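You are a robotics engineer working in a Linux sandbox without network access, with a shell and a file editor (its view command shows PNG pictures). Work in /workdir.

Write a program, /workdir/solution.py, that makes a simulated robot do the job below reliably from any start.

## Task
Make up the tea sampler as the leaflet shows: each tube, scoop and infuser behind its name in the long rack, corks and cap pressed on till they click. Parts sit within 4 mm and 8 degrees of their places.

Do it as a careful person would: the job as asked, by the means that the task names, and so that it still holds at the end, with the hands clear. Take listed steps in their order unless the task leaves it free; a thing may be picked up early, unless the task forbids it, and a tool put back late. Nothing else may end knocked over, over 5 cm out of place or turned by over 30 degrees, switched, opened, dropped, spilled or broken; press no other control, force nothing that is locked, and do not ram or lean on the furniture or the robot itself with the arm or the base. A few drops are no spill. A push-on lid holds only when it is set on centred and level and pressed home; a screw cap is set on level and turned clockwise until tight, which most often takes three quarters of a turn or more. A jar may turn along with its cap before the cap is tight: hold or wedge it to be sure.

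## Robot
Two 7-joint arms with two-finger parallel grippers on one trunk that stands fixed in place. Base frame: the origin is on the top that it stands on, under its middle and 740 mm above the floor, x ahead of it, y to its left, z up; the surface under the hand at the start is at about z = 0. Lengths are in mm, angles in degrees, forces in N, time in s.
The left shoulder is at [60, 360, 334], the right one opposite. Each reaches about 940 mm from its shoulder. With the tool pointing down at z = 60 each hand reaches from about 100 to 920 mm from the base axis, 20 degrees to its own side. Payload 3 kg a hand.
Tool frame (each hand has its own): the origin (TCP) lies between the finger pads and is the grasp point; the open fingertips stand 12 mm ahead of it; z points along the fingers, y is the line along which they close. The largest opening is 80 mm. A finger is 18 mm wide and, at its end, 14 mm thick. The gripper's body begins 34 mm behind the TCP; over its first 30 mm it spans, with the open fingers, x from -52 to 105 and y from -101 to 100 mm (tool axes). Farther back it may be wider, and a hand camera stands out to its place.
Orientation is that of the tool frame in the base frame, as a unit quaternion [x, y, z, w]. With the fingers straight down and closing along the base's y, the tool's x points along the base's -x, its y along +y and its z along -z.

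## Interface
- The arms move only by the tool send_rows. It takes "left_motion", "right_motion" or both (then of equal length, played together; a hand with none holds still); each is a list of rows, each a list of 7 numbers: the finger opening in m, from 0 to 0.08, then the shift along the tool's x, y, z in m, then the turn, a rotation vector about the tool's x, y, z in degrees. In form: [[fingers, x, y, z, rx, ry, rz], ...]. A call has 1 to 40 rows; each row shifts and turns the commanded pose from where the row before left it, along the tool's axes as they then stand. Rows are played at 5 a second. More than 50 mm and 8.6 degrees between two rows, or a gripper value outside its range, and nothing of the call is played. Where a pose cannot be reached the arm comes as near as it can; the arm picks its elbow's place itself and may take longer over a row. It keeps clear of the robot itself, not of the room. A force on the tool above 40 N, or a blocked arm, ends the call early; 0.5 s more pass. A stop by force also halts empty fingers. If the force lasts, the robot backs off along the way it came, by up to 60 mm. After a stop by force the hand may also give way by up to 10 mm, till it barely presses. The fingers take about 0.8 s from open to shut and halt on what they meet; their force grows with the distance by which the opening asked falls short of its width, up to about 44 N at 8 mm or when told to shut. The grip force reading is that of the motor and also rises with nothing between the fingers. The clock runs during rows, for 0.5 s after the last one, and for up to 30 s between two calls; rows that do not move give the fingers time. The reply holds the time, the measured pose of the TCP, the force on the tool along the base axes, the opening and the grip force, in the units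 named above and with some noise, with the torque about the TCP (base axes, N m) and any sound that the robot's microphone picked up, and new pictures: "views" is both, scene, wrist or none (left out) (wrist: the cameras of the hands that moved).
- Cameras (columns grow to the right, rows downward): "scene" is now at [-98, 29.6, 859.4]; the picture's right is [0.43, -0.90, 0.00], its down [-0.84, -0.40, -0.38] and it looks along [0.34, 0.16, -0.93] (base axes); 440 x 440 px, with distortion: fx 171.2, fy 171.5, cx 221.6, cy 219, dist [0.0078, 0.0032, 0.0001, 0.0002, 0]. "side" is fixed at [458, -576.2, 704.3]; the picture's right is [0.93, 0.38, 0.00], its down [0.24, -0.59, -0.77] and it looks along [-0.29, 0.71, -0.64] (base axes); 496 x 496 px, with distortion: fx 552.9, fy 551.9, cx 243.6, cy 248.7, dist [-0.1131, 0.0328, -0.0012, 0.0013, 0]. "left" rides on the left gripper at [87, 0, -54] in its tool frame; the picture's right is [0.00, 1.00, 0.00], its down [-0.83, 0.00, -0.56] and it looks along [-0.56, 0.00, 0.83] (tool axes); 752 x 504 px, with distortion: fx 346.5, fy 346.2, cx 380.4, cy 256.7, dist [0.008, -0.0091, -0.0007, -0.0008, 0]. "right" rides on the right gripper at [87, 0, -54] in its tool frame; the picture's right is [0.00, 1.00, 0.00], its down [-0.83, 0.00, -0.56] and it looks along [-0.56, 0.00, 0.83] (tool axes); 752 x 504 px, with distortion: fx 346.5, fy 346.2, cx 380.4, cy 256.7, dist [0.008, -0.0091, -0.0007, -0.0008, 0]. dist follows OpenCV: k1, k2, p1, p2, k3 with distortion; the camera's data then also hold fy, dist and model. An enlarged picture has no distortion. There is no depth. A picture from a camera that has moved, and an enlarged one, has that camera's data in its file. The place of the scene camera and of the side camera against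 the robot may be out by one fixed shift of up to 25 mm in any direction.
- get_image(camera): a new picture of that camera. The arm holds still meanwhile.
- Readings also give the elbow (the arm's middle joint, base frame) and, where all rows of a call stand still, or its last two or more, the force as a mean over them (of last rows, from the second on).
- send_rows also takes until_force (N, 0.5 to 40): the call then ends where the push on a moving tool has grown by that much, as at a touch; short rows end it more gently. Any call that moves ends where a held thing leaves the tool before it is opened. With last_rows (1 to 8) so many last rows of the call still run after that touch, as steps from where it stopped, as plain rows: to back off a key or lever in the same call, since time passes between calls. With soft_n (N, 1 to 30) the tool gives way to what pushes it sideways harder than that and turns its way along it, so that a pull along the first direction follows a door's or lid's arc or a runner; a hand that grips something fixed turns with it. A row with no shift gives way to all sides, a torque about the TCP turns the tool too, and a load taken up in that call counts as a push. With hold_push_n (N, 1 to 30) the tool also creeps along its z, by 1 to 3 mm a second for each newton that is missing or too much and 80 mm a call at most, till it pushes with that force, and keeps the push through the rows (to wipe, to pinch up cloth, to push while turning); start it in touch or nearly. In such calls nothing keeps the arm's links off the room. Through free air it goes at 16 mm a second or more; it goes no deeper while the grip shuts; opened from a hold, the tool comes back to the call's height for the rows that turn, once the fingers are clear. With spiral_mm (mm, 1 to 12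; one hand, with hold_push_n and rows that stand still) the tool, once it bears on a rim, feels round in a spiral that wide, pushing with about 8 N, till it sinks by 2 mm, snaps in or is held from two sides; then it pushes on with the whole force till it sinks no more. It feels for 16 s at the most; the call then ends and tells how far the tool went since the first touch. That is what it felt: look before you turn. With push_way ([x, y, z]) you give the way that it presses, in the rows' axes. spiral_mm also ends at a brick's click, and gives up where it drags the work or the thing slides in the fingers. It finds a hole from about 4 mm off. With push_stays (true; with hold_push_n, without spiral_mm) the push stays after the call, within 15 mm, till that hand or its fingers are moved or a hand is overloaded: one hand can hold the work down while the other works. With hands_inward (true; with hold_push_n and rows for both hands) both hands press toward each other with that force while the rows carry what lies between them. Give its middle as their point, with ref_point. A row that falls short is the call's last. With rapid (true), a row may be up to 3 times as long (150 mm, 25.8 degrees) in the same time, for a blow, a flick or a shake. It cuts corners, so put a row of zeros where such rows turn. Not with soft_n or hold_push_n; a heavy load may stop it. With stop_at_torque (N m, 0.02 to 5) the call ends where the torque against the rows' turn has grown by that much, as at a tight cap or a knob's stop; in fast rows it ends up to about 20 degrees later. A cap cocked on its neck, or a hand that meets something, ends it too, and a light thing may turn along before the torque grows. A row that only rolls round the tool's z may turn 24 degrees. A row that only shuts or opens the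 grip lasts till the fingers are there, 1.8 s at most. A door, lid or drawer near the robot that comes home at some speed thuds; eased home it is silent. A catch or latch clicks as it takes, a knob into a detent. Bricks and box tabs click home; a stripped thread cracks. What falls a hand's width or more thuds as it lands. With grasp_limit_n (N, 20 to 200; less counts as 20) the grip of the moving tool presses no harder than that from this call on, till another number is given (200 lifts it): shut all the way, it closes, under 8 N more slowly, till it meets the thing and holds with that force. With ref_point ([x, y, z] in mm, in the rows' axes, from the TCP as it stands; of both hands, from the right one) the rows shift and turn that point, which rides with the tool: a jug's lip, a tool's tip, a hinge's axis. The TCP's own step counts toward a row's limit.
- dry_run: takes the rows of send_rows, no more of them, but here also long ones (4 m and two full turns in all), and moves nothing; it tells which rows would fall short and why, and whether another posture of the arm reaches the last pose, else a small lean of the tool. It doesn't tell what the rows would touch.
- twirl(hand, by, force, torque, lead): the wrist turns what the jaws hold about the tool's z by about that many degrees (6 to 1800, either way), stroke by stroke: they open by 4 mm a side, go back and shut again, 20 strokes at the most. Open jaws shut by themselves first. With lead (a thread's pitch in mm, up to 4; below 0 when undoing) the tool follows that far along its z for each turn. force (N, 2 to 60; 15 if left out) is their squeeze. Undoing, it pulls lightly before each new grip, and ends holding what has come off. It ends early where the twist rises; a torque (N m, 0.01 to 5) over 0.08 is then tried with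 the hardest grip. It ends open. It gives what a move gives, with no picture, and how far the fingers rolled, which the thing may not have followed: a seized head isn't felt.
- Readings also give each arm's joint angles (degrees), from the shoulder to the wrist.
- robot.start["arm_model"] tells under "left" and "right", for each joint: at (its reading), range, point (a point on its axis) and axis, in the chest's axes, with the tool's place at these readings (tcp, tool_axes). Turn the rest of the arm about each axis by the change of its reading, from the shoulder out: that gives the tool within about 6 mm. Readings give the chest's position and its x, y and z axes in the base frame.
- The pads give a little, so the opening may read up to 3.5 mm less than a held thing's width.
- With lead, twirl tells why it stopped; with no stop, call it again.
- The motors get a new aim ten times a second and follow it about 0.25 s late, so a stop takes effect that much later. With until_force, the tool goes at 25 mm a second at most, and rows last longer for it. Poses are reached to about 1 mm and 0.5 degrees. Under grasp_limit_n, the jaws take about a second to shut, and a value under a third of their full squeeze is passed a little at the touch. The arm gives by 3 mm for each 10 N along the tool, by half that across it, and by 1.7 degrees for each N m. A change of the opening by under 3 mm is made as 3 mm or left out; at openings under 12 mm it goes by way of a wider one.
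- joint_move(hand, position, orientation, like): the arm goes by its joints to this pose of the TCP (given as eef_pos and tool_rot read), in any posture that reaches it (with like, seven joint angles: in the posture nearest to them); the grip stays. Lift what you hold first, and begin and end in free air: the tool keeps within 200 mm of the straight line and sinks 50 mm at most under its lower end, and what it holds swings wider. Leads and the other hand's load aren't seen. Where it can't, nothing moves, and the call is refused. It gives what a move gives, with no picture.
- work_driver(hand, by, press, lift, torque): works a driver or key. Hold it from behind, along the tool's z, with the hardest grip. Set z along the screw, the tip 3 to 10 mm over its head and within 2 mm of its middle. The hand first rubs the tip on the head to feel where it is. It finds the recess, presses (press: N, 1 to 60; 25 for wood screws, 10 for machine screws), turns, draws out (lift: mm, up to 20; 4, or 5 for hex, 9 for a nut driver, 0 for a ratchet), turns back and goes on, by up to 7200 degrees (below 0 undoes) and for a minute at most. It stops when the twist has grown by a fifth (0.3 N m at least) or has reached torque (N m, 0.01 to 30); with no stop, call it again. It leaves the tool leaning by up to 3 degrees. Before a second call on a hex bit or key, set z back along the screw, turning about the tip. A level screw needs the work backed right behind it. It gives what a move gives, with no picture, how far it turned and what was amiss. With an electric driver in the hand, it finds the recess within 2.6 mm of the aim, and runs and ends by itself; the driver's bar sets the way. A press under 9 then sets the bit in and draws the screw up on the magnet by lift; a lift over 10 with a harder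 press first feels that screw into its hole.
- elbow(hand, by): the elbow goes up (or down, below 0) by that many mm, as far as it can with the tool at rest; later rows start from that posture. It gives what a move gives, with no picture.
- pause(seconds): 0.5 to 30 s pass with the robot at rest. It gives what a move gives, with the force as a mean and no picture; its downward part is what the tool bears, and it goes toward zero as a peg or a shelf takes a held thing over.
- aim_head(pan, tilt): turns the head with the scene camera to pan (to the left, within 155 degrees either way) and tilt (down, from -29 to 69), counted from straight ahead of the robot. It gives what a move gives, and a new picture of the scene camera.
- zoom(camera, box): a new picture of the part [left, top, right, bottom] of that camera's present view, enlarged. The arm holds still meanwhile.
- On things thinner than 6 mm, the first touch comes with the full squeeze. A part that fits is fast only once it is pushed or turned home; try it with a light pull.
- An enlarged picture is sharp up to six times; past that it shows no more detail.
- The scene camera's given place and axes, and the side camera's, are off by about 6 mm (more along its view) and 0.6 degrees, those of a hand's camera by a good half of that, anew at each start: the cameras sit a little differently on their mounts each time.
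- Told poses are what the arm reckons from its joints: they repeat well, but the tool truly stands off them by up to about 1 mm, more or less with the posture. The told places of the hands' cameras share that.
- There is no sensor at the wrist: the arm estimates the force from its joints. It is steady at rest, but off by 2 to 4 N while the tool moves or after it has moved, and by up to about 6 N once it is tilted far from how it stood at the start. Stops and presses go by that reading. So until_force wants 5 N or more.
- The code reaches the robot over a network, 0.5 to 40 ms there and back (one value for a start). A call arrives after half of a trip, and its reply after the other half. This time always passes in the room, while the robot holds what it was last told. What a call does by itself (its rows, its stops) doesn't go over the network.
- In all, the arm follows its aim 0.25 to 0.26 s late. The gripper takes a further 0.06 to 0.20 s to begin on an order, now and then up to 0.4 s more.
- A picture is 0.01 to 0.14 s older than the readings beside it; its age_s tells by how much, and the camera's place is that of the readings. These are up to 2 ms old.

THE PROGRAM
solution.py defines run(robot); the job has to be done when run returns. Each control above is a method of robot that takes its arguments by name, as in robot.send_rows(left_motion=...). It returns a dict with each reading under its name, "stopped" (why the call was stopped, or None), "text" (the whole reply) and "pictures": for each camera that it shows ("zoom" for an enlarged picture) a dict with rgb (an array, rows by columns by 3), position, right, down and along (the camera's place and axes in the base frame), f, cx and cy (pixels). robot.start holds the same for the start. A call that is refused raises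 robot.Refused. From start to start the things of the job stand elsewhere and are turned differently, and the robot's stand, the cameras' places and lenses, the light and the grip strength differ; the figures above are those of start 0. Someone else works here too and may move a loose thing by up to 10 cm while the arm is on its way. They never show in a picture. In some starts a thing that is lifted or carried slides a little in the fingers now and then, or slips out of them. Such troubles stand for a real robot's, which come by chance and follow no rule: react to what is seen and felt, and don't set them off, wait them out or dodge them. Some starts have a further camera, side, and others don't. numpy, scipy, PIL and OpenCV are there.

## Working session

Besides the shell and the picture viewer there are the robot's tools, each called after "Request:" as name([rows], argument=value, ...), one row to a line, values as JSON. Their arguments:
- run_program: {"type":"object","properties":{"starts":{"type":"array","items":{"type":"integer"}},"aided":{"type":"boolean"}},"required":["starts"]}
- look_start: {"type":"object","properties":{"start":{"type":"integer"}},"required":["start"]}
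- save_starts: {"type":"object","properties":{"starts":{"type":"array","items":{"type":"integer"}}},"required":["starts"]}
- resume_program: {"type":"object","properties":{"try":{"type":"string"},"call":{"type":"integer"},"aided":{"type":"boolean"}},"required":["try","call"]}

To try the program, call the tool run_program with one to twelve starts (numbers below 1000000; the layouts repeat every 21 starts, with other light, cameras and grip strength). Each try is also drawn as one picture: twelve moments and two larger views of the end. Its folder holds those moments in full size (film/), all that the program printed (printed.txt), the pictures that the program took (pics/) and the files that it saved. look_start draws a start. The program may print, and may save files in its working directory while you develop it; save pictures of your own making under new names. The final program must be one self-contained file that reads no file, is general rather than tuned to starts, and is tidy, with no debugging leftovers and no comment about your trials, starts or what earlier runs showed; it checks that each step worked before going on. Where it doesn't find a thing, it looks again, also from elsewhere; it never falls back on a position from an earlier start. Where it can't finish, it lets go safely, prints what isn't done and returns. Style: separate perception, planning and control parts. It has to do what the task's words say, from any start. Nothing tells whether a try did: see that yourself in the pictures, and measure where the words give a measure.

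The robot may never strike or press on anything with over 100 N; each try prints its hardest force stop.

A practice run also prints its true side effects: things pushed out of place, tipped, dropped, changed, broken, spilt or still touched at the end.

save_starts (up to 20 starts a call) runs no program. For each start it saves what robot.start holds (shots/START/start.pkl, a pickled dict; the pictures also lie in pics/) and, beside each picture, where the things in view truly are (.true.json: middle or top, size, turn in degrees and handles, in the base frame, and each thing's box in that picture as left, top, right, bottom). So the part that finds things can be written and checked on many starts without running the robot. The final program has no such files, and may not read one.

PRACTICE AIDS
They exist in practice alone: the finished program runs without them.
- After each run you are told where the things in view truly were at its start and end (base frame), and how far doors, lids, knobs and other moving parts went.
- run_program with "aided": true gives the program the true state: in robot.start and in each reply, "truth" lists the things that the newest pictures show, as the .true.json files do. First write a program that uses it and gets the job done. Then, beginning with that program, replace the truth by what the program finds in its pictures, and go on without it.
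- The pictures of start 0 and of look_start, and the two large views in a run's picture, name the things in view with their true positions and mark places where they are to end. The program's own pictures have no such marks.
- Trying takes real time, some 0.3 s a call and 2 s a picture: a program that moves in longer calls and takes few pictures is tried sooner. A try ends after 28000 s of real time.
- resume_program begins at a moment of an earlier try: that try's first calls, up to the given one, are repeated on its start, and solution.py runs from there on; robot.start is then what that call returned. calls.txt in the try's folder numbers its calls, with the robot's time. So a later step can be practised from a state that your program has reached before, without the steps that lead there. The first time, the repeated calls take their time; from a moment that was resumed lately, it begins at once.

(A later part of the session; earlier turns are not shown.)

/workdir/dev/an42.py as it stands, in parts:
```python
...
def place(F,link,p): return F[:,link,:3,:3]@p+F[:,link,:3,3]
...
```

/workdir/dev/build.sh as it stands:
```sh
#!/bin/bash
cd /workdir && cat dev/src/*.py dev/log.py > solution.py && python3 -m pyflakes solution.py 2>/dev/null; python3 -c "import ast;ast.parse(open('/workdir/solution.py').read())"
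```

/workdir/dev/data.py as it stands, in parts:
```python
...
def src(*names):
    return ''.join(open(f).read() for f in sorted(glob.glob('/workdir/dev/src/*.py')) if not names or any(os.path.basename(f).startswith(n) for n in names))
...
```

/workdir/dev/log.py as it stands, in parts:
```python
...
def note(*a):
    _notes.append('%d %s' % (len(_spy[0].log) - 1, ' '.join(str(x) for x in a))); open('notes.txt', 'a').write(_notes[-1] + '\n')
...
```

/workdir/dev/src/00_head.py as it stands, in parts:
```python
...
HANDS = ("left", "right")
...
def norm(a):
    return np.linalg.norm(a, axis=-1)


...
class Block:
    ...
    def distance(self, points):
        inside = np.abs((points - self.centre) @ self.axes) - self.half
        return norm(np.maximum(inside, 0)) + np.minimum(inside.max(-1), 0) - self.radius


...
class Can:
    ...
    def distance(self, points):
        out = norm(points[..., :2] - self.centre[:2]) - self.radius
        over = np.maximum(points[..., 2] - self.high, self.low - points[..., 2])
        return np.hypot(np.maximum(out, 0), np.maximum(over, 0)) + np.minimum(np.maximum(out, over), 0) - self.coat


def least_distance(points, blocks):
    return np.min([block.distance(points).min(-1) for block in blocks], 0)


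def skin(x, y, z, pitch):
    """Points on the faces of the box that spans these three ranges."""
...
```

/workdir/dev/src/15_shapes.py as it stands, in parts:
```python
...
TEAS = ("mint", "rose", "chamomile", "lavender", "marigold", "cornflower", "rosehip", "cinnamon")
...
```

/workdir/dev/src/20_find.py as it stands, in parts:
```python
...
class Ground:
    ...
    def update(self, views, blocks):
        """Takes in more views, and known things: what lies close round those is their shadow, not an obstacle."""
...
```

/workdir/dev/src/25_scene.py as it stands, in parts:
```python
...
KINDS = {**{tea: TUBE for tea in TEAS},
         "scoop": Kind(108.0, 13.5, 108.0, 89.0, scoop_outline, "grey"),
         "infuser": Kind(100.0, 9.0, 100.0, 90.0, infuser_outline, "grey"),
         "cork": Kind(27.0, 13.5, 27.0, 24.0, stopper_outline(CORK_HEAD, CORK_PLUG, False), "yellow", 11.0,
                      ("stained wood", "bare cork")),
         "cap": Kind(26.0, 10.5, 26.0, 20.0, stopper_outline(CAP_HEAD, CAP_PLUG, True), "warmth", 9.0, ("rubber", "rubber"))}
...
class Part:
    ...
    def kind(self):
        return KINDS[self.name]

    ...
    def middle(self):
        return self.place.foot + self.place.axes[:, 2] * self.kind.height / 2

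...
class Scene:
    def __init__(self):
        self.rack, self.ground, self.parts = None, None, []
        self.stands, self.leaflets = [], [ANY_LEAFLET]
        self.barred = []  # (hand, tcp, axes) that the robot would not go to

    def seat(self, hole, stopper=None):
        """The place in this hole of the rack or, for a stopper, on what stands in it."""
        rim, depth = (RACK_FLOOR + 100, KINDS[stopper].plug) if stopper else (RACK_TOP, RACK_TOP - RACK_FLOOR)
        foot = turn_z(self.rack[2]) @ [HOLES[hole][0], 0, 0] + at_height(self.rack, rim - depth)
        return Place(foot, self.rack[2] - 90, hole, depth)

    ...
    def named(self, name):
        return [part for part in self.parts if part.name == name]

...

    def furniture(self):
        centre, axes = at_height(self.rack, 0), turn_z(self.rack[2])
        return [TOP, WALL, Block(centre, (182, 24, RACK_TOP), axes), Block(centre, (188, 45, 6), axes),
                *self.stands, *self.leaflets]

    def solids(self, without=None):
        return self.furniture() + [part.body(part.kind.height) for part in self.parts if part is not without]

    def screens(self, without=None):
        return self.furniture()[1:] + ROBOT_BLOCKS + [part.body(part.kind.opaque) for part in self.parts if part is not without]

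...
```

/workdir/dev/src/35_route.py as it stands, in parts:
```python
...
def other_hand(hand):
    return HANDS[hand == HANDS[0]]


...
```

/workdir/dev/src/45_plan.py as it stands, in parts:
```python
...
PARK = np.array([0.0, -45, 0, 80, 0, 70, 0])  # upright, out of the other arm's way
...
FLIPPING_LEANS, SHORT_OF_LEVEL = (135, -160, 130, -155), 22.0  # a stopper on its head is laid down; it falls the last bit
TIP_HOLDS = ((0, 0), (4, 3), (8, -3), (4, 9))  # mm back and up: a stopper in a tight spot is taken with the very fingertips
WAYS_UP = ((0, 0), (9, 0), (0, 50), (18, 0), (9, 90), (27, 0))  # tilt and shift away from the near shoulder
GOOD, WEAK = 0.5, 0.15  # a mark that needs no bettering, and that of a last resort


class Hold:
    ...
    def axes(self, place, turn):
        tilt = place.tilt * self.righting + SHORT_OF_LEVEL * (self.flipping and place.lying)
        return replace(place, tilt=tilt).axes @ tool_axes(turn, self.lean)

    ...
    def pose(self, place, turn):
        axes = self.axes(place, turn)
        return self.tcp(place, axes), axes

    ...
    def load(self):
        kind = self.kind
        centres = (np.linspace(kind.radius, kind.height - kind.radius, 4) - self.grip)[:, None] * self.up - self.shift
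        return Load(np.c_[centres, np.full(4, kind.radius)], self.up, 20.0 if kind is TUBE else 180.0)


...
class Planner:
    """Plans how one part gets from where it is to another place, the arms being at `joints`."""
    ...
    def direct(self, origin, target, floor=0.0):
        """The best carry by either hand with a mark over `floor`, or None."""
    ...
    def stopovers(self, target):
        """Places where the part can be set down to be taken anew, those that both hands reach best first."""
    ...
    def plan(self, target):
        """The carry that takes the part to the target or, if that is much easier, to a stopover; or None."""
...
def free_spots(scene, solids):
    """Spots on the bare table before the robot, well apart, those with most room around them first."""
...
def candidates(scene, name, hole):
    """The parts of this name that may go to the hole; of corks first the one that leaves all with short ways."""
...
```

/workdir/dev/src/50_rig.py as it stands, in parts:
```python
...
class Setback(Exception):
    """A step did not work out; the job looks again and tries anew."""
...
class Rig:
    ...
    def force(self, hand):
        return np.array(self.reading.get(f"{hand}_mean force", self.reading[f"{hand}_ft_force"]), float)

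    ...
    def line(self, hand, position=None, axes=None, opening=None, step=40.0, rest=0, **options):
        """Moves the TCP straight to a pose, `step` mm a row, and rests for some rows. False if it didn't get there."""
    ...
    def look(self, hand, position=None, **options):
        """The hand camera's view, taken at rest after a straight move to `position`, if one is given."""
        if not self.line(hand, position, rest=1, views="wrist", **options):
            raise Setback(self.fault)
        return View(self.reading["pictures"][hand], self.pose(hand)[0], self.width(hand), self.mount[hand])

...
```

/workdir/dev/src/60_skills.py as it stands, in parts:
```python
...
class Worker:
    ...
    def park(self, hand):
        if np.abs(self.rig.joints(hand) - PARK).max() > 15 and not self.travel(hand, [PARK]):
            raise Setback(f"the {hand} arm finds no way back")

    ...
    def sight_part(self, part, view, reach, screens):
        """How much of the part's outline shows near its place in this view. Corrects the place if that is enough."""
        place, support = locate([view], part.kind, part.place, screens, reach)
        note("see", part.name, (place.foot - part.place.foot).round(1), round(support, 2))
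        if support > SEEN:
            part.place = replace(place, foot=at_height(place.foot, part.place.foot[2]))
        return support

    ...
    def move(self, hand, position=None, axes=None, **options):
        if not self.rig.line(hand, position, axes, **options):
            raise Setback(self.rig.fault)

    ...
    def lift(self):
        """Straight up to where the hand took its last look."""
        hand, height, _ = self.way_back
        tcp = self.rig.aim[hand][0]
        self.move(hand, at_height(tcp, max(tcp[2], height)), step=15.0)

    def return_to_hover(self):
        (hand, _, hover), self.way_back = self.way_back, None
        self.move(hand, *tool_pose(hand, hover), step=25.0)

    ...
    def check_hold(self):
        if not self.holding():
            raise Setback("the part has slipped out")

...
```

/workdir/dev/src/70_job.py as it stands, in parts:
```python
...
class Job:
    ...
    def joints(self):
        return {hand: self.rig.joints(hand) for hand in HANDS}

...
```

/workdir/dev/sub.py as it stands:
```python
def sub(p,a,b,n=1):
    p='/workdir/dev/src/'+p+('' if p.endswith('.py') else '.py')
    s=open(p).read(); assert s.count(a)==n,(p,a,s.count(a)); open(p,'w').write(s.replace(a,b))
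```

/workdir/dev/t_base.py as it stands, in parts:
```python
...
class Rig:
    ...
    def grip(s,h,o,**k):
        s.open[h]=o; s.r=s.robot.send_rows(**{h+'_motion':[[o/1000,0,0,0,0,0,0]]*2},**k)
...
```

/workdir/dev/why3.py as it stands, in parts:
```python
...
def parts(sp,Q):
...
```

```bash
cd /workdir && cat dev/src/50_rig.py dev/src/60_skills.py
```

```text
# ======================================================================== control

class Setback(Exception):
    """A step did not work out; the job looks again and tries anew."""


class Rethink(Setback):
    """A plan turned out not to fit, with nothing disturbed; the job plans anew."""


class Rig:
    """The robot's controls in terms of poses in the base frame, with its latest readings."""

    def __init__(self, robot):
        self.robot, self.reading = robot, robot.start
        self.aim = {hand: self.pose(hand) for hand in HANDS}  # the commanded pose, from which rows go on
        self.opening = {hand: min(self.width(hand), 80.0) for hand in HANDS}
        self.mount = {hand: np.zeros(6) for hand in HANDS}
        self.fault = None  # why the last rows did not get to their end
        self.clicked = False  # set when a click is heard

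    def pose(self, hand):
        return (np.array(self.reading[f"{hand}_eef_pos"], float),
                Rotation.from_quat(self.reading[f"{hand}_tool_rot"]).as_matrix())

    def joints(self, hand):
        return np.array(self.reading[f"{hand}_joint angles"], float)

    def force(self, hand):
        return np.array(self.reading.get(f"{hand}_mean force", self.reading[f"{hand}_ft_force"]), float)

    def width(self, hand):
        return self.reading[f"{hand}_width"]

    def rows(self, hand, position, axes, step, most=40):
        """The rows of a straight move from the commanded pose."""
        start, start_axes = self.aim[hand]
        turn = turn_of(start_axes.T @ axes)
        count = min(int(max(norm(position - start) / step, norm(turn) / 7)) + 1, most)
        shifts = [(position - start) @ start_axes @ turn_by(turn * i / count) / 1000 for i in range(count)]
        return [[self.opening[hand] / 1000, *(np.r_[shift, turn] / count).tolist()] for shift in shifts]

    def reaches(self, hand, position, axes):
        """Whether the robot would make this straight move in full."""
        return "fall short" not in self.robot.dry_run(**{f"{hand}_motion": self.rows(hand, position, axes, 10.0)})["text"]

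    def line(self, hand, position=None, axes=None, opening=None, step=40.0, rest=0, **options):
        """Moves the TCP straight to a pose, `step` mm a row, and rests for some rows. False if it didn't get there."""
        start, start_axes = self.aim[hand]
        position, axes = start if position is None else position, start_axes if axes is None else axes
        if opening is not None:
            self.opening[hand] = opening
        motion = self.rows(hand, position, axes, step, 40 - rest) + [[self.opening[hand] / 1000] + [0.0] * 6] * rest
        self.reading = self.robot.send_rows(**{f"{hand}_motion": motion}, **options)
        self.clicked |= any(sound in str(self.reading.get("heard")) for sound in ("snap", "click"))
        self.fault = self.reading["stopped"] or ("out of reach" if "out of reach" in self.reading["text"] else None)
        if not self.fault:
            self.aim[hand] = position, axes
        elif "row's line" in self.fault:
            share = (self.pose(hand)[0] - start) @ (position - start) / max(norm(position - start) ** 2, 1e-6)
            self.aim[hand] = start + share * (position - start), start_axes @ turn_by(share * turn_of(start_axes.T @ axes))
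        else:
            self.aim[hand] = self.pose(hand)
        return not self.fault

    def look(self, hand, position=None, **options):
        """The hand camera's view, taken at rest after a straight move to `position`, if one is given."""
        if not self.line(hand, position, rest=1, views="wrist", **options):
            raise Setback(self.fault)
        return View(self.reading["pictures"][hand], self.pose(hand)[0], self.width(hand), self.mount[hand])

    def swing(self, hand, joints):
        """Goes to a posture, or the robot's nearest one, by a joint move. False if the robot refused it."""
        position, axes = tool_pose(hand, joints)
        try:
            self.reading = self.robot.joint_move(hand=hand, position=position.tolist(), like=joints.tolist(),
                                                 orientation=Rotation.from_matrix(axes).as_quat().tolist())
        except self.robot.Refused:
            return False
        if self.reading["stopped"]:
            self.aim[hand] = self.pose(hand)
            raise Setback(self.reading["stopped"])
        self.aim[hand] = position, axes
        return True


TOUCH = 7.0  # N: a guarded move ends at this push
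SEEN, GLIMPSED = 0.45, 0.35  # shares of an outline that tell where a thing is, and that it is there
# Where a hole is felt for, one after the other: along and across the jaws.
FEEL = sorted((np.array([1.7 * (i + j % 2 / 2), 1.6 * j]) for i in range(-4, 5) for j in range(-3, 4)),
              key=lambda offset: norm(offset * [1, 1.2]))[:35]


class Worker:
    """Moves the arms about the scene, and takes and sets parts."""

    def __init__(self, rig, scene):
        self.rig, self.scene = rig, scene
        self.rng = np.random.default_rng(0)
        self.held = None  # the part in a hand, how it is held, and the stance in which it was taken
        self.way_back = None  # for a hand that is down among the things: the hand, a clear height, and its hover

    # ------------------------------------------------------------ travelling and looking

    def space(self, hand, load=None):
        return Space(hand, self.rig.joints(other_hand(hand)), self.scene.airspace(), load)

    def step_to(self, space, joints):
        """One leg of a route, by a joint move or else straight. True if it ends in about this posture."""
        rig, hand = self.rig, space.hand
        pose = tool_pose(hand, joints)
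        if not rig.swing(hand, joints) and space.comfort(follow(hand, rig.joints(hand), *pose))[0] > 0 and rig.reaches(hand, *pose):
            self.move(hand, *pose, step=30.0)
        return np.abs(rig.joints(hand) - joints).max() < 20 and norm(rig.pose(hand)[0] - pose[0]) < 10

    def travel(self, hand, goals, load=None):
        """Goes to the first of these postures to which a way is found. False if there is none."""
        space = self.space(hand, load)
        for attempt, goal in enumerate((goals * 6)[:6]):
            path = space.route(self.rig.joints(hand), goal, self.rng, attempt >= 3, 25.0 - 2.5 * attempt)
            note("route", hand, path and len(path))
            if path and all(self.step_to(space, joints) for joints in path):
                return True
        return False

    def park(self, hand):
        if np.abs(self.rig.joints(hand) - PARK).max() > 15 and not self.travel(hand, [PARK]):
            raise Setback(f"the {hand} arm finds no way back")

    def look_at(self, hand, target, distance, slant, yaw):
        """A list of the view of this target, empty if the hand gets to no such vantage."""
        self.park(other_hand(hand))
        goals = vantages(self.space(hand), self.rig.joints(hand), target, distance, slant, yaw)
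        return [self.rig.look(hand, opening=80.0)] if self.travel(hand, goals) else []

    def sight_part(self, part, view, reach, screens):
        """How much of the part's outline shows near its place in this view. Corrects the place if that is enough."""
        place, support = locate([view], part.kind, part.place, screens, reach)
        note("see", part.name, (place.foot - part.place.foot).round(1), round(support, 2))
        if support > SEEN:
            part.place = replace(place, foot=at_height(place.foot, part.place.foot[2]))
        return support

    def sight_target(self, part, target, view, screens):
        """The target as this view shows it, and how much of its outline shows."""
        scene, host = self.scene, self.scene.at(target.hole)
        if part.kind.plug:
            support = self.sight_part(host, view, 5.0, screens + scene.screens(host))
            return replace(target, foot=at_height(host.place.foot, target.foot[2])), support
        pose, support = locate_rack([view], scene, target.hole, screens + scene.screens(part))
        before = scene.seat(target.hole).foot
        if support > SEEN:
            scene.move_rack(pose)
        note("rack", (scene.seat(target.hole).foot - before).round(1), round(support, 2))
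        return scene.seat(target.hole), support

    def shows_from_elsewhere(self, part):
        hand = HANDS[int(part.middle[1] < 0)]
        return any(self.sight_part(part, view, 6.0, self.scene.screens(part)) > SEEN
                   for yaw in (0, 70, -70) for view in self.look_at(hand, part.middle, 280, 22, yaw))

    def check_attitude(self, part):
        """Takes note of how a part in the rack is turned, and of a flaw if it leans or faces amiss."""
        seat = self.scene.seat(part.place.hole)
        hand = HANDS[int(seat.foot[1] < 0)]
        views = [view for swing in (-25, 25)
                 for view in self.look_at(hand, seat.foot + 100 * UP, 200, 35, seat.yaw + 180 + swing)]
        fit = views and attitude(views, part.kind, seat)
        note("attitude", fit and (fit.values.round(1), round(fit.support, 2)))
        if fit and fit.support > SEEN and norm(fit.values) > 5.5:
            part.place, part.flaw = replace(seat, yaw=seat.yaw + fit.values[2]), "sits askew"

    # ------------------------------------------------------------ going down and up

    def move(self, hand, position=None, axes=None, **options):
        if not self.rig.line(hand, position, axes, **options):
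            raise Setback(self.rig.fault)

    def bar(self, hand, tcp, axes, setback):
        """Gives up a pose for good."""
        self.scene.barred.append((hand, tcp, axes))
        raise setback

    def check_reach(self, hand, tcp, axes):
        if not self.rig.reaches(hand, tcp, axes):
            self.bar(hand, tcp, axes, Rethink("out of reach"))

    def hover(self, hold, stance, place, load=None):
        if not self.travel(hold.hand, [stance.hover], load):
            self.bar(hold.hand, *hold.pose(place, stance.turn), Rethink("no way there"))

    def draw_near(self, hand, stance, tcp, axes):
        """From the stance's hover to where the hand takes its last look over this pose."""
        self.check_reach(hand, tcp + stance.look * UP, axes)
        self.way_back = hand, tcp[2] + stance.look, stance.hover
        self.move(hand, tcp + stance.look * UP, axes, step=20.0)

    def lift(self):
        """Straight up to where the hand took its last look."""
        hand, height, _ = self.way_back
        tcp = self.rig.aim[hand][0]
        self.move(hand, at_height(tcp, max(tcp[2], height)), step=15.0)

    def return_to_hover(self):
        (hand, _, hover), self.way_back = self.way_back, None
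        self.move(hand, *tool_pose(hand, hover), step=25.0)

    # ------------------------------------------------------------ taking

    def holding(self):
        return bool(self.held) and self.rig.width(self.held[1].hand) > 8

    def check_hold(self):
        if not self.holding():
            raise Setback("the part has slipped out")

    def check_lie(self, stopper, views, screens):
        """Takes note if a stopper stands or lies otherwise than was thought."""
        place, support = settle_stopper(views, stopper.kind, stopper.middle, screens, stopper.place)
        note("lie", round(support, 2), place.tilt, round(place.yaw))
        if support > 0.6 and not place.points_like(stopper.place):
            stopper.place = place
            raise Rethink(f"the {stopper.name} lies otherwise")

    def approach(self, part, hold, stance):
        """Brings the open hand close over the part, and corrects the part's place by what the camera sees."""
        rig, hand, screens = self.rig, hold.hand, self.scene.screens(part)
        self.hover(hold, stance, part.place)
        views = [rig.look(hand, opening=hold.opening)]
        first = self.sight_part(part, views[0], 6.0, screens)
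        self.draw_near(hand, stance, *hold.pose(part.place, stance.turn))
        views.append(rig.look(hand))
        last = self.sight_part(part, views[1], 3.5, screens)
        if stance.sight > 0.4:
            if part.kind.plug:
                self.check_lie(part, views, screens)
            if last < SEEN if part.kind.plug else max(first, last) < GLIMPSED:
                self.bar(hand, *hold.pose(part.place, stance.turn), Setback(f"the {part.name} is not where it was"))

    def take(self, part, hold, stance):
        rig, hand = self.rig, hold.hand
        self.approach(part, hold, stance)
        tcp, axes = hold.pose(part.place, stance.turn)
        self.move(hand, tcp + 32 * UP, axes, step=12.0)
        self.check_reach(hand, tcp, axes)
        if not rig.line(hand, tcp, step=5.0, until_force=TOUCH) and norm(rig.pose(hand)[0] - tcp) > 2.5:
            self.bar(hand, tcp, axes, Setback(f"something is in the way to the {part.name}"))
        self.move(hand, opening=0.0, rest=1)
        note("grip", rig.width(hand), (rig.pose(hand)[0] - tcp).round(1), rig.force(hand), rig.reading[f"{hand}_finger_force"])
        if not hold.fits(rig.width(hand)):
            self.move(hand, opening=hold.opening, rest=3)
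            raise Setback(f"the fingers missed the {part.name}")
        self.held = part, hold, stance
        self.lift()
        self.return_to_hover()
        self.check_hold()

    # ------------------------------------------------------------ setting

    def bring(self, part, hold, stance, target):
        """Carries the held part over the target and lines it up. Gives the target as it was seen."""
        rig, hand, supports = self.rig, hold.hand, []
        self.hover(hold, stance, target, hold.load())
        self.check_hold()
        for last in (False, True):
            tcp, axes = hold.pose(target, stance.turn)
            if last:
                self.draw_near(hand, stance, tcp, axes)
                self.check_reach(hand, tcp, axes)
            if target.hole and (last or norm(rig.pose(hand)[0] - tcp - stance.look * UP) > 20):
                view = rig.look(hand)
                target, support = self.sight_target(part, target, view, [hold.body(view.tcp, view.tool_axes)])
                supports.append(support)
        self.check_hold()
        if supports and max(supports) < GLIMPSED and stance.sight > 0.4:
            self.bar(hand, tcp, axes, Setback(f"the place for the {part.name} is not where it was"))
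        return target

    def feel_in(self, hand, depth, tcp, axes):
        """Lowers the held part till it is well under a rim `depth` over its goal, feeling about for the hole."""
        rig = self.rig
        aside = np.array([np.cross(axes[:, 1], UP), axes[:, 1]])
        above = min(rig.pose(hand)[0][2] - tcp[2], depth + 16)
        for offset in FEEL:
            spot = tcp + offset @ aside
            self.move(hand, spot + above * UP, axes, step=12.0)
            rig.line(hand, spot + 0.5 * UP, step=3.0, until_force=TOUCH)
            self.check_hold()
            height = rig.pose(hand)[0][2] - tcp[2]
            note("feel", tuple(offset.round(1).tolist()), (rig.pose(hand)[0] - tcp).round(1), rig.force(hand))
            if height < 0.6 * depth or not depth:
                return spot
            above = max(height, depth) + 6
            self.move(hand, spot + above * UP)
        raise Setback("the part doesn't go in")

    def press(self, hand, home, limit):
        """Pushes straight down on the spot `home`, ever harder up to `limit` N, till a click is heard."""
        rig, aim = self.rig, home - 3 * UP
        while not rig.clicked and aim[2] > home[2] - 30:
            aim = aim - 1.5 * UP
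            free = rig.line(hand, aim, step=2.0, rest=1)
            off = rig.pose(hand)[0] - home
            note("press", round(home[2] - aim[2]), off.round(1), rig.force(hand), rig.reading.get("heard"))
            if not free or rig.force(hand)[2] > limit or off[2] < -4:
                break
            aim = aim - 0.7 * at_height(off, 0)  # the arm gives sideways too
        self.move(hand, at_height(home, rig.pose(hand)[0][2]))

    def press_from_above(self, hand, stopper):
        """Presses a stopper that sits loosely in its place with the shut fingertips."""
        tcp, axes = self.rig.aim[hand]
        tip = finger_parts(0)[0] * [1, 0, 1] @ axes.T
        home = stopper.place.foot + stopper.kind.height * UP - tip[tip[:, 2] < tip[:, 2].min() + 1].mean(0)
        self.move(hand, at_height(tcp, home[2] + 16), step=12.0)
        self.move(hand, home + 16 * UP, opening=0.0, rest=5)
        self.rig.line(hand, home, step=2.0, until_force=TOUCH)
        self.press(hand, at_height(home, self.rig.pose(hand)[0][2]), 34.0)

    def set_down(self, part, hold, stance, target):
        rig, hand = self.rig, hold.hand
        target = self.bring(part, hold, stance, target)
        tcp, axes = hold.pose(target, stance.turn)
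        rig.clicked, to_press = False, bool(part.kind.plug and target.hole)
        tcp = self.feel_in(hand, target.depth, tcp - hold.skew(stance.turn) * axes[:, 1], axes)
        if to_press:
            self.press(hand, tcp, 25.0)
        self.move(hand, opening=hold.opening, rest=2)
        part.place, self.held = target, None
        for _ in range(2):
            if to_press and not rig.clicked:
                self.press_from_above(hand, part)
        part.flaw = "has not clicked" if to_press and not rig.clicked else None
        self.lift()
        there = (to_press and rig.clicked) or self.sight_part(part, rig.look(hand), 5.0, self.scene.screens(part)) > SEEN
        self.return_to_hover()
        if not there and not self.shows_from_elsewhere(part):
            self.scene.parts.remove(part)
            raise Setback(f"the {part.name} is not where it was put")

    def carry(self, part, carry):
        self.park(other_hand(carry.hold.hand))
        self.take(part, carry.hold, carry.pick)
        self.set_down(part, carry.hold, carry.put, carry.target)
        if part.name == "scoop" and part.place.hole:
            self.check_attitude(part)

    # ------------------------------------------------------------ after a setback

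    def clear_hands(self):
        """The hand goes back up, and what it still holds goes back to where it came from."""
        if self.way_back:
            self.lift()
            self.return_to_hover()
        if self.holding():
            part, hold, stance = self.held
            self.set_down(part, hold, stance, part.place)
        self.held = None

    def let_go(self):
        """Lowers what a hand still holds till it rests on something, opens the fingers and lifts the hand."""
        if self.holding():
            rig, hand = self.rig, self.held[1].hand
            tcp = rig.pose(hand)[0]
            rig.line(hand, at_height(tcp, 15.0), step=6.0, until_force=TOUCH)
            rig.line(hand, opening=self.held[1].opening, rest=3)
            rig.line(hand, tcp, step=15.0)
        self.held = None

    def withdraw(self):
        """Empties the hands, come what may, and takes the arms out of the way."""
        with suppress(Setback):
            self.clear_hands()
        self.let_go()
        with suppress(Setback):
            self.clear_hands()
            for hand in HANDS:
                self.park(hand)
```

```bash
cd /workdir && cat dev/src/70_job.py dev/log.py dev/why7.py dev/plan_test.py
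```

```text
# ======================================================================== the job

STEPS = ([(tea, tea) for tea in TEAS] + [("cork", tea) for tea in TEAS]
         + [("scoop", "scoop"), ("infuser", "infuser"), ("cap", "infuser")])  # which part goes to which hole
SURVEY = {"left": (600, 350, 100), "right": (-400, -180, 40)}  # where across the table each hand looks
SURVEY_ANGLES = ((6, 0), (28, 75), (28, -75), (25, 0))  # slant and yaw of the camera, survey after survey
RACK_ANGLES = (((30, 90), (10, 0), (30, -90)), ((25, 45), (25, -45), (20, 135)), ((35, 0), (15, -90), (15, 90)))


class Job:
    def __init__(self, robot):
        self.rig, self.scene = Rig(robot), Scene()
        self.worker = Worker(self.rig, self.scene)

    def joints(self):
        return {hand: self.rig.joints(hand) for hand in HANDS}

    # ------------------------------------------------------------ finding things

    def survey(self, slant, yaw):
        """Each hand's views of the table."""
        return {hand: [view for y in places for view in self.worker.look_at(hand, np.array([285.0, y, 0]), 500, slant, yaw)]
                for hand, places in SURVEY.items()}

    def calibrate_hand(self, hand, wide, pose):
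        """Finds how this hand's camera sits. Gives the rack's pose and the close views of it."""
        close = []
        for angles in RACK_ANGLES:
            close += [view for angle in angles for view in self.worker.look_at(hand, at_height(pose, RACK_TOP), 280, *angle)]
            fit = calibrate(close + wide[1:], pose)
            note("calibrated", fit.values[:9].round(2).tolist(), round(fit.support, 2))
            if fit.support > 0.6:
                self.rig.mount[hand] = fit.values[:6]
                for view in wide:
                    view.set_mount(self.rig.mount[hand])
                return fit.values[6:9], close
        raise Setback(f"the {hand} camera gives no clear view of the rack")

    def find_everything(self):
        """Looks over the table, and again from elsewhere, till the rack and all parts are found."""
        scene, wide = self.scene, {hand: [] for hand in HANDS}
        for angles in SURVEY_ANGLES:
            wide = {hand: wide[hand] + more for hand, more in self.survey(*angles).items()}
            views = wide["left"] + wide["right"]
            if scene.rack is None:
                pose, close = find_rack(views), []
                if pose is None:
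                    continue
                for hand in reversed(HANDS):
                    pose, own = self.calibrate_hand(hand, wide[hand], pose)
                    close += own
                scene.rack = right_way_round(close, pose)
            scene.ground = Ground(views)
            scene.leaflets = find_leaflets(scene.ground)
            read_stands(views, scene)
            read_stoppers(views, scene)
            note("parts", len(scene.parts))
            if not scene.missing():
                return
        if set(scene.missing()) - {"cork", "cap"}:  # a stopper may still come to light when the stands are empty
            raise Setback("not found: " + ", ".join(["the rack"] if scene.rack is None else scene.missing()))

    def find_stoppers_again(self):
        """Looks over the table anew, as stoppers may have dropped or been moved."""
        views = []
        for angles in SURVEY_ANGLES:
            views += sum(self.survey(*angles).values(), [])
            read_stoppers(views, self.scene)
            note("again", len(self.scene.parts), [(p.middle.round().tolist(), p.place.tilt) for p in self.scene.parts if p.kind.plug and not p.place.hole])
            if not {"cork", "cap"} & set(self.scene.missing()):
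                return

    # ------------------------------------------------------------ the steps

    def make_room(self):
        """Brings those stoppers into the open that the filled rack would hem in."""
        for stopper in [part for part in self.scene.parts if part.kind.plug]:
            carry = early_carry(self.scene, stopper, self.joints())
            if carry:
                note("EARLY", stopper.name, stopper.place.foot.round(), carry.hold.key, carry.pick.turn, round(carry.mark, 2), round(carry.pick.sight, 2))
                self.worker.carry(stopper, carry)

    def filled(self, name, hole):
        part = self.scene.at(hole, stopper=bool(KINDS[name].plug))
        return part if part and part.name == name else None

    def deliver(self, name, hole):
        """Brings a part of this name to the hole, by way of a stopover where that is needed."""
        for _ in range(5):
            part = self.filled(name, hole)
            if part and (part.kind.plug or not part.flaw):
                return
            target = self.scene.seat(hole, name if KINDS[name].plug else None)
            plans = ((part, Planner(self.scene, part, self.joints()).plan(target)) for part in candidates(self.scene, name, hole))
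            part, carry = next((plan for plan in plans if plan[1]), (None, None))
            if not carry:
                raise Setback(f"no {name} found that can be brought to its place")
            note("CARRY", part.name, part.place.foot.round(), "to", carry.target.hole, carry.hold.key, carry.pick.turn, carry.put.turn, round(carry.mark, 2), round(carry.pick.sight, 2), round(carry.put.sight, 2))
            self.worker.carry(part, carry)
        if not self.filled(name, hole):
            raise Rethink(f"the {name} got no further than a stopover")

    def persist(self, action, *arguments):
        """Carries out an action. After a setback it clears the hands, looks again and tries anew, a few times."""
        patience, in_doubt = 6.0, False
        while True:
            try:
                self.worker.clear_hands()
                if in_doubt and self.scene.ground:
                    self.find_stoppers_again()
                in_doubt = False
                return action(*arguments)
            except Setback as setback:
                note("SETBACK", arguments, setback); print("SETBACK", *arguments, round(self.rig.reading["time_s"]), str(setback)[:50])
                in_doubt |= not isinstance(setback, Rethink)
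                patience -= 0.4 if isinstance(setback, Rethink) else 1.0
                if patience <= 0:
                    raise

    def run(self):
        for hand in HANDS:
            x, y, _ = self.rig.pose(hand)[0]
            self.rig.line(hand, np.array([min(x, 500), y, 380]))
        try:
            self.persist(self.find_everything)
            self.persist(self.make_room)
            for step in STEPS:
                self.persist(self.deliver, *step)
        except Setback as setback:
            print("Stopped:", setback)
        self.worker.withdraw()
        self.report()

    def report(self):
        left = [f"{name} to the {hole} hole" for name, hole in STEPS if not self.filled(name, hole)]
        left += [f"the {part.name} at the {part.place.hole} hole {part.flaw}" for part in self.scene.parts if part.flaw]
        print("Not done: " + "; ".join(left) if left else "The tea sampler is made up.")


def run(robot):
    Job(robot).run()


# ---- development logging
import pickle as _pk, time as _tm, os as _os
class _Spy:
    def __init__(s, robot):
        s._r = robot; s.Refused = robot.Refused; s.start = robot.start; s.log = []
        s._keep('start', {}, robot.start)
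    def _keep(s, name, k, r):
        d = {a: b for a, b in r.items() if a != 'pictures'}
        d['pics'] = {c: {a: b for a, b in p.items() if a != 'rgb'} for c, p in r.get('pictures', {}).items()}
        s.log.append((name, k, d, getattr(s, 'tag', None)))
    def __getattr__(s, name):
        if name.startswith('_') or name == 'tag': raise AttributeError(name)
        f = getattr(s._r, name)
        def call(**k):
            try: r = f(**k)
            except s.Refused as e:
                note('REFUSED', name, e); s.log.append((name, k, {'refused': str(e), 'pics': {}}, None)); raise
            s._keep(name, k, r)
            if r.get('stopped') and 'as was asked' not in r['stopped']: note('STOPPED', name, r['stopped'][:120])
            if r.get('heard') and r['heard'] != 'snap': note('HEARD', r['heard'])
            if 'out of reach' in r['text'] or 'fall short' in r['text']: note('SHORT', [l[:200] for l in r['text'].split('\n') if 'short' in l])
            if name == 'joint_move' and np.abs(np.array(r[k['hand'] + '_joint angles']) - k['like']).max() > 15: note('POSTURE', np.round(k['like']), np.round(r[k['hand'] + '_joint angles']))
            return r
        return call
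_notes = []; _spy = []
def note(*a):
    _notes.append('%d %s' % (len(_spy[0].log) - 1, ' '.join(str(x) for x in a))); open('notes.txt', 'a').write(_notes[-1] + '\n')
_run = run
def run(robot):
    np.set_printoptions(suppress=True, linewidth=200); spy = _Spy(robot); _spy[:] = [spy]; t = _tm.time(); c = _tm.process_time()
    try: _run(spy)
    finally:
        _pk.dump(spy.log, open('log.pkl', 'wb')); note('real', round(_tm.time() - t), 'cpu', round(_tm.process_time() - c))
import sys,time; sys.path.insert(0,'dev')
from data import *
exec(src()); np.set_printoptions(precision=1,suppress=True,linewidth=200)
n=int(sys.argv[1]); c={27:(170,-348),33:(168,398)}[n]; hand=HANDS[c[1]<0]
sc=pickle.load(open('dev/sd%d.pkl'%n,'rb')); sc.barred=[]
for t in TEAS: sc.named(t)[0].place=sc.seat(t)
p=min(sc.named('cork'),key=lambda p:norm(p.middle[:2]-c)); print(p.middle)
if len(sys.argv)>2:
    s=sc.stands[0] if sc.stands[0].centre[1]<0 else sc.stands[1]; d=s.axes[:,0]*float(sys.argv[2]); s.centre=s.centre+d; sc.named('infuser')[0].place.foot+=d; sc.ground.update([],sc.solids()[2:])
P=Planner(sc,p,{h:PARK for h in HANDS})
for tip in TIP_HOLDS+((8,3),):
    for lean in (-50,-55,-60,-65):
        H=Hold(hand,p.kind,p.place,lean,False,tip); T=np.arange(-45,60,3.); A=np.array([H.axes(p.place,t) for t in T]); tcp=H.tcp(p.place,A); r=P.room(H,tcp,A); i=r.argmax()
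        if r[i]<=0: continue
        S=P.stances(H,p.place,False); Q=postures(hand,tcp[i],A[i]); sp=Space(hand,PARK,P.solids); cs=sp.comfort(Q[None],False) if len(Q) else np.zeros(1)
        z=ZONES[hand][0].distance(ZONE_BALLS[:,:3]@A[i].T+tcp[i])-ZONE_BALLS[:,3]; B=HAND_BODY@A[i].T+tcp[i]
        print(tip,lean,T[i],'room %.2f'%r[i],z[[0,1,4]],'body %.1f'%least_distance(B,P.solids),'ground %.1f'%sc.ground.distance(B).min(),'n',len(Q),'comfort %.2f'%cs.max(),Q[cs.argmax()].round() if len(Q) else '','stance %.2f'%max([s.mark for s in S]+[0]))
import sys,time; sys.path.insert(0,'dev')
from data import *
exec(src()); np.set_printoptions(precision=2,suppress=True,linewidth=200)
def load(n):
    sc=pickle.load(open('dev/sd%d.pkl'%n,'rb')); sc.barred=[]
    if len(sc.named('cork'))>8: sc.parts=[p for p in sc.parts if not (p.name=='cork' and p.place.lying)]
    return sc
def sim(n):
    sc=load(n); J={h:PARK for h in HANDS}; out=[]; t0=time.time()
    def do(part,c,end):
        h=c.hold.hand; J[other_hand(h)]=PARK; J[h]=c.put.hover; part.place=c.target
        out.append('%s%s%s%s%s'%(part.name[:2] if part.name!='cork' else 'k',h[0].upper(),c.hold.lean or '',c.hold.tip if c.hold.tip[0] else '','' if c.mark>=.5 else '(%.2f)'%c.mark)+end)
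    def move(part,target):
        for k in range(3):
            c=Planner(sc,part,J).plan(target)
            if not c or c.mark<.13: pickle.dump((sc,part,target),open('/tmp/hard_%d_%s_%d.pkl'%(n%21,part.name,len(out)),'wb'))
            if not c: out.append('%s NONE'%part.name[:5]); part.place=target; return
            do(part,c,'' if c.target is target else '>')
            if c.target is target: return
    for part in [p for p in sc.parts if p.kind.plug]:
        c=early_carry(sc,part,J)
        if c: do(part,c,'!')
    for t in TEAS: move(sc.named(t)[0],sc.seat(t))
    corks=sc.named('cork'); D=norm(np.array([c.middle for c in corks])[:,None]-[sc.seat(t).foot for t in TEAS])**2
    for i,j in sorted(zip(*linear_sum_assignment(D)),key=lambda p:p[1]): move(corks[i],sc.seat(TEAS[j],'cork'))
    for t in ('scoop','infuser'): move(sc.named(t)[0],sc.seat(t))
    move(sc.named('cap')[0],sc.seat('infuser','cap'))
    print(n%21,round(time.time()-t0),' '.join(o for o in out if any(c in o for c in '(!>N')),flush=True)
if __name__=='__main__':
  for n in map(int,sys.argv[1:]): sim(n)
```

```bash
cd /workdir && cat dev/sub.py && cp -r dev/src dev/src_bak10 && cat > /tmp/e1.py <<'EOF'
import sys; sys.path.insert(0,'dev')
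from sub import sub
sub('45_plan','TIP_HOLDS = ((0, 0), (4, 3), (8, -3), (4, 9))  # mm back and up: a stopper in a tight spot is taken with the very fingertips',
 'TIP_HOLDS = ((0, 0), (4, 3), (8, -3), (8, 3), (4, 9))  # mm back and up: in a tight spot the very fingertips take a stopper')
sub('45_plan','GOOD, WEAK = 0.5, 0.15  # a mark that needs no bettering, and that of a last resort',
 'GOOD, WEAK = 0.5, 0.15  # a mark that needs no bettering, and that of a last resort\nSTAND_SHIFT = 38.0  # how far a stand may be drawn back from a stopper that it hems in')
s=open('dev/src/45_plan.py').read().rstrip('\n')+'''


def clearing_drag(scene, stopper, joints):
    """The tool by which to draw its stand back from a stopper that it hems in, and the carry that does so; else None."""
    ease = Planner(scene, stopper, joints).ease()
    for tool in scene.named("scoop") + scene.named("infuser") if ease < WEAK else []:
        if tool.place.hole or scene.stand_of(tool) in scene.drawn:
            continue
        after = copy.deepcopy(scene)
        twin = after.parts[scene.parts.index(tool)]
        stand = after.stands[scene.stand_of(tool)]
        after.draw_stand(twin, STAND_SHIFT * stand.axes[:, 0])
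        edge = skin((stand.half[0] - STAND_SHIFT, stand.half[0]), (-stand.half[1], stand.half[1]), (8, 9), 8) @ stand.axes.T
        others = [block for block in after.solids(twin)[1:] if block is not stand] + [scene.ground]
        if least_distance(edge + stand.centre, others) > 3:
            planner = Planner(after, after.parts[scene.parts.index(stopper)], joints)
            carry = planner.ease() > ease + 0.1 and Planner(scene, tool, joints).direct(tool.place, twin.place)
            if carry:
                return tool, carry
    return None


'''
open('dev/src/45_plan.py','w').write(s)
sub('25_scene','''        self.barred = []  # (hand, tcp, axes) that the robot would not go to
''','''        self.barred = []  # (hand, tcp, axes) that the robot would not go to
        self.drawn = set()  # the numbers of the stands that have been drawn back
''')
sub('25_scene','''    def furniture(self):
''','''    def stand_of(self, tool):
        return int(np.argmin([stand.distance(tool.place.foot) for stand in self.stands]))

    def draw_stand(self, tool, shift):
        """Takes this tool, and the stand that it is in, to be shifted."""
        number = self.stand_of(tool)
        self.drawn.add(number)
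        self.stands[number].centre = self.stands[number].centre + shift
        tool.place = replace(tool.place, foot=tool.place.foot + shift)
        self.ground.update([], self.stands)

    def furniture(self):
''')
sub('60_skills','''    def take(self, part, hold, stance):
        rig, hand = self.rig, hold.hand
''','''    def grip(self, part, hold, stance):
        rig, hand = self.rig, hold.hand
''')
sub('60_skills','''            raise Setback(f"the fingers missed the {part.name}")
        self.held = part, hold, stance
        self.lift()
        self.return_to_hover()
        self.check_hold()
''','''            raise Setback(f"the fingers missed the {part.name}")

    def take(self, part, hold, stance):
        self.grip(part, hold, stance)
        self.held = part, hold, stance
        self.lift()
        self.return_to_hover()
        self.check_hold()

    def drag(self, tool, carry):
        """Draws a stand along the table by the tool that stands in it."""
        rig, hand = self.rig, carry.hold.hand
        self.park(other_hand(hand))
        shift = carry.target.foot - tool.place.foot
        self.grip(tool, carry.hold, carry.pick)
        start = rig.aim[hand][0]
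        rig.line(hand, start + shift, step=3.0, until_force=10.0)
        note("drag", (rig.pose(hand)[0] - start).round(1), rig.force(hand))
        shift *= np.clip(((rig.pose(hand)[0] - start) @ shift / norm(shift) - 2.0) / norm(shift), 0, 1)
        rig.line(hand, start + shift, step=3.0)  # back a little, till the tool stands upright
        self.scene.draw_stand(tool, shift)
        self.move(hand, opening=carry.hold.opening, rest=2)
        self.lift()
        self.sight_part(tool, rig.look(hand), 5.0, self.scene.screens(tool))
        self.return_to_hover()
''')
sub('70_job','''            part, carry = next((plan for plan in plans if plan[1]), (None, None))
''','''            part, carry = next((plan for plan in plans if plan[1]), (None, None))
''')
EOF
python /tmp/e1.py
```

```text
def sub(p,a,b,n=1):
    p='/workdir/dev/src/'+p+('' if p.endswith('.py') else '.py')
    s=open(p).read(); assert s.count(a)==n,(p,a,s.count(a)); open(p,'w').write(s.replace(a,b))
```

```bash
cd /workdir && cat > /tmp/e2.py <<'EOF'
import sys; sys.path.insert(0,'dev')
from sub import sub
sub('70_job','''            target = self.scene.seat(hole, name if KINDS[name].plug else None)
            plans = ((part, Planner(self.scene, part, self.joints()).plan(target)) for part in candidates(self.scene, name, hole))
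            part, carry = next((plan for plan in plans if plan[1]), (None, None))
            if not carry:
                raise Setback(f"no {name} found that can be brought to its place")
''','''            part, carry = self.choose(name, hole)
''')
sub('70_job','''    def deliver(self, name, hole):
''','''    def choose(self, name, hole):
        """A part of this name and its next carry towards the hole. A stand that hems it in is first drawn back."""
        for part in candidates(self.scene, name, hole):
            drag = part.kind.plug and clearing_drag(self.scene, part, self.joints())
            if drag:
                note("DRAG", drag[0].name, drag[1].hold.key, drag[1].pick.turn, round(drag[1].mark, 2))
                self.worker.drag(*drag)
            carry = Planner(self.scene, part, self.joints()).plan(self.scene.seat(hole, name if part.kind.plug else None))
            if carry:
                return part, carry
        raise Setback(f"no {name} found that can be brought to its place")

    def deliver(self, name, hole):
''')
s=open('dev/plan_test.py').read()
s=s.replace("sc.barred=[]\n    if","sc.barred=[]; sc.drawn=set()\n    if")
s=s.replace("""        for k in range(3):
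            c=Planner""","""        for k in range(3):
            d=part.kind.plug and clearing_drag(sc,part,J)
            if d: out.append('DRAG(%s %.2f)'%(d[1].hold.key[:2],d[1].mark)); sc.draw_stand(d[0],d[1].target.foot-d[0].place.foot)
            c=Planner""")
open('dev/plan_test.py','w').write(s)
EOF
python /tmp/e2.py && sh dev/build.sh && export OMP_NUM_THREADS=1 && (timeout 550 python dev/plan_test.py 27 > /tmp/p27.txt 2>&1 & timeout 550 python dev/plan_test.py 33 > /tmp/p33.txt 2>&1; wait; tail -5 /tmp/p27.txt /tmp/p33.txt)
```

```text
tail: option used in invalid context -- 5
```

```bash
cd /workdir && tail -n 5 /tmp/p27.txt; tail -n 5 /tmp/p33.txt
```

```text
6 128 kL-50(0.20) DRAG(('left', 0) 1.00) kR-60(0.08)
12 168 kL-55(0.20) scL>
```

```bash
cd /workdir && ls /tmp/hard_6_* && cat > dev/why8.py <<'EOF'
import sys,time,glob; sys.path.insert(0,'dev')
from data import *
exec(src()); np.set_printoptions(precision=1,suppress=True,linewidth=200)
import os
f=max(glob.glob('/tmp/hard_6_cork*'),key=os.path.getmtime)
sc,part,target=pickle.load(open(f,'rb')); print(part.middle,sc.drawn,[s.centre for s in sc.stands])
P=Planner(sc,part,{h:PARK for h in HANDS}); t=time.time()
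print('ease',P.ease(),time.time()-t)
for k,v in P.known.items():
    if v: print(k[0],round(max(s.mark for s in v),2),max(v,key=lambda s:s.mark).turn,round(max(v,key=lambda s:s.mark).sight,2))
for so in P.stopovers(target):
    c=P.direct(part.place,so); d=P.direct(so,target); print(so.foot,c and (c.hold.key,round(c.pick.mark,2),round(c.put.mark,2)),d and round(d.mark,2))
EOF
OMP_NUM_THREADS=1 python dev/why8.py
```

```text
/tmp/hard_6_cork_15.pkl
/tmp/hard_6_cork_16.pkl
[ 170.1 -348.1   13.5] {0} [array([ 344.4, -295.1,    0. ]), array([365.6, 336.2,   0. ])]
ease 0.26231426865602614 7.025813579559326
('right', -60, False, (0, 0)) 0.08 0.0 1.0
('right', -55, False, (4, 3)) 0.05 3.0 1.0
('right', -55, False, (8, -3)) 0.16 3.0 1.0
('right', -60, False, (8, -3)) 0.02 -12.0 1.0
('right', -55, False, (8, 3)) 0.26 3.0 1.0
('right', -60, False, (8, 3)) 0.04 -9.0 1.0
```

```bash
cd /workdir && cat > /tmp/a.py <<'EOF'
import sys,time,glob; sys.path.insert(0,'dev')
from data import *
exec(src()); np.set_printoptions(precision=1,suppress=True,linewidth=200)
for n in range(21,42):
    sc=pickle.load(open('dev/sd%d.pkl'%n,'rb')); sc.barred=[]
    for t in TEAS: sc.named(t)[0].place=sc.seat(t)
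    print(n%21,sc.rack,[tuple(s[:2].astype(int).tolist()) for s in free_spots(sc,sc.solids())[:4]])
sc=pickle.load(open('dev/sd27.pkl','rb'))
print([(p.name,p.middle[:2].round()) for p in sc.parts if p.kind.plug])
im=np.dstack([sc.ground.bare*255,sc.ground.known*255,np.minimum(sc.ground.room*4,255)]).astype(np.uint8)[::-1,::-1]
cv2.imwrite('/tmp/g.png',cv2.resize(im,None,fx=1.5,fy=1.5))
EOF
OMP_NUM_THREADS=1 python /tmp/a.py
```

```text
0 [202.7 181.  -92.9] []
1 [266.5   0.2 -90.6] []
2 [307.9 224.  -87.5] []
3 [260.5 319.8 -90.1] []
4 [276.8 241.5 -85.6] []
5 [246.9  75.7 -86.8] []
6 [266.3  18.8 -87.9] []
7 [228.  -20.  -82.6] []
8 [259.   19.9  88. ] []
9 [269.4 231.5 -87.8] []
10 [288.3 -20.3 -79.6] []
11 [246.  319.4 -93. ] []
12 [266.  103.5 -88.6] []
13 [275.7 120.2 -80.9] []
14 [ 297.    26.6 -100.8] []
15 [287.5 228.7 -93.9] []
16 [259.8 219.4 -90.2] []
17 [252.5  34.  -91.1] []
18 [ 305.8  211.5 -101.7] []
19 [260.5 -32.6  82.2] []
20 [259.6  28.2 -91.1] []
[('cork', array([138.,  91.])), ('cork', array([141., 255.])), ('cork', array([150., -29.])), ('cork', array([391., 171.])), ('cap', array([ 184., -205.])), ('cork', array([361.,  36.])), ('cork', array([387., -65.])), ('cork', array([357.,  97.])), ('cork', array([ 170., -348.]))]
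```

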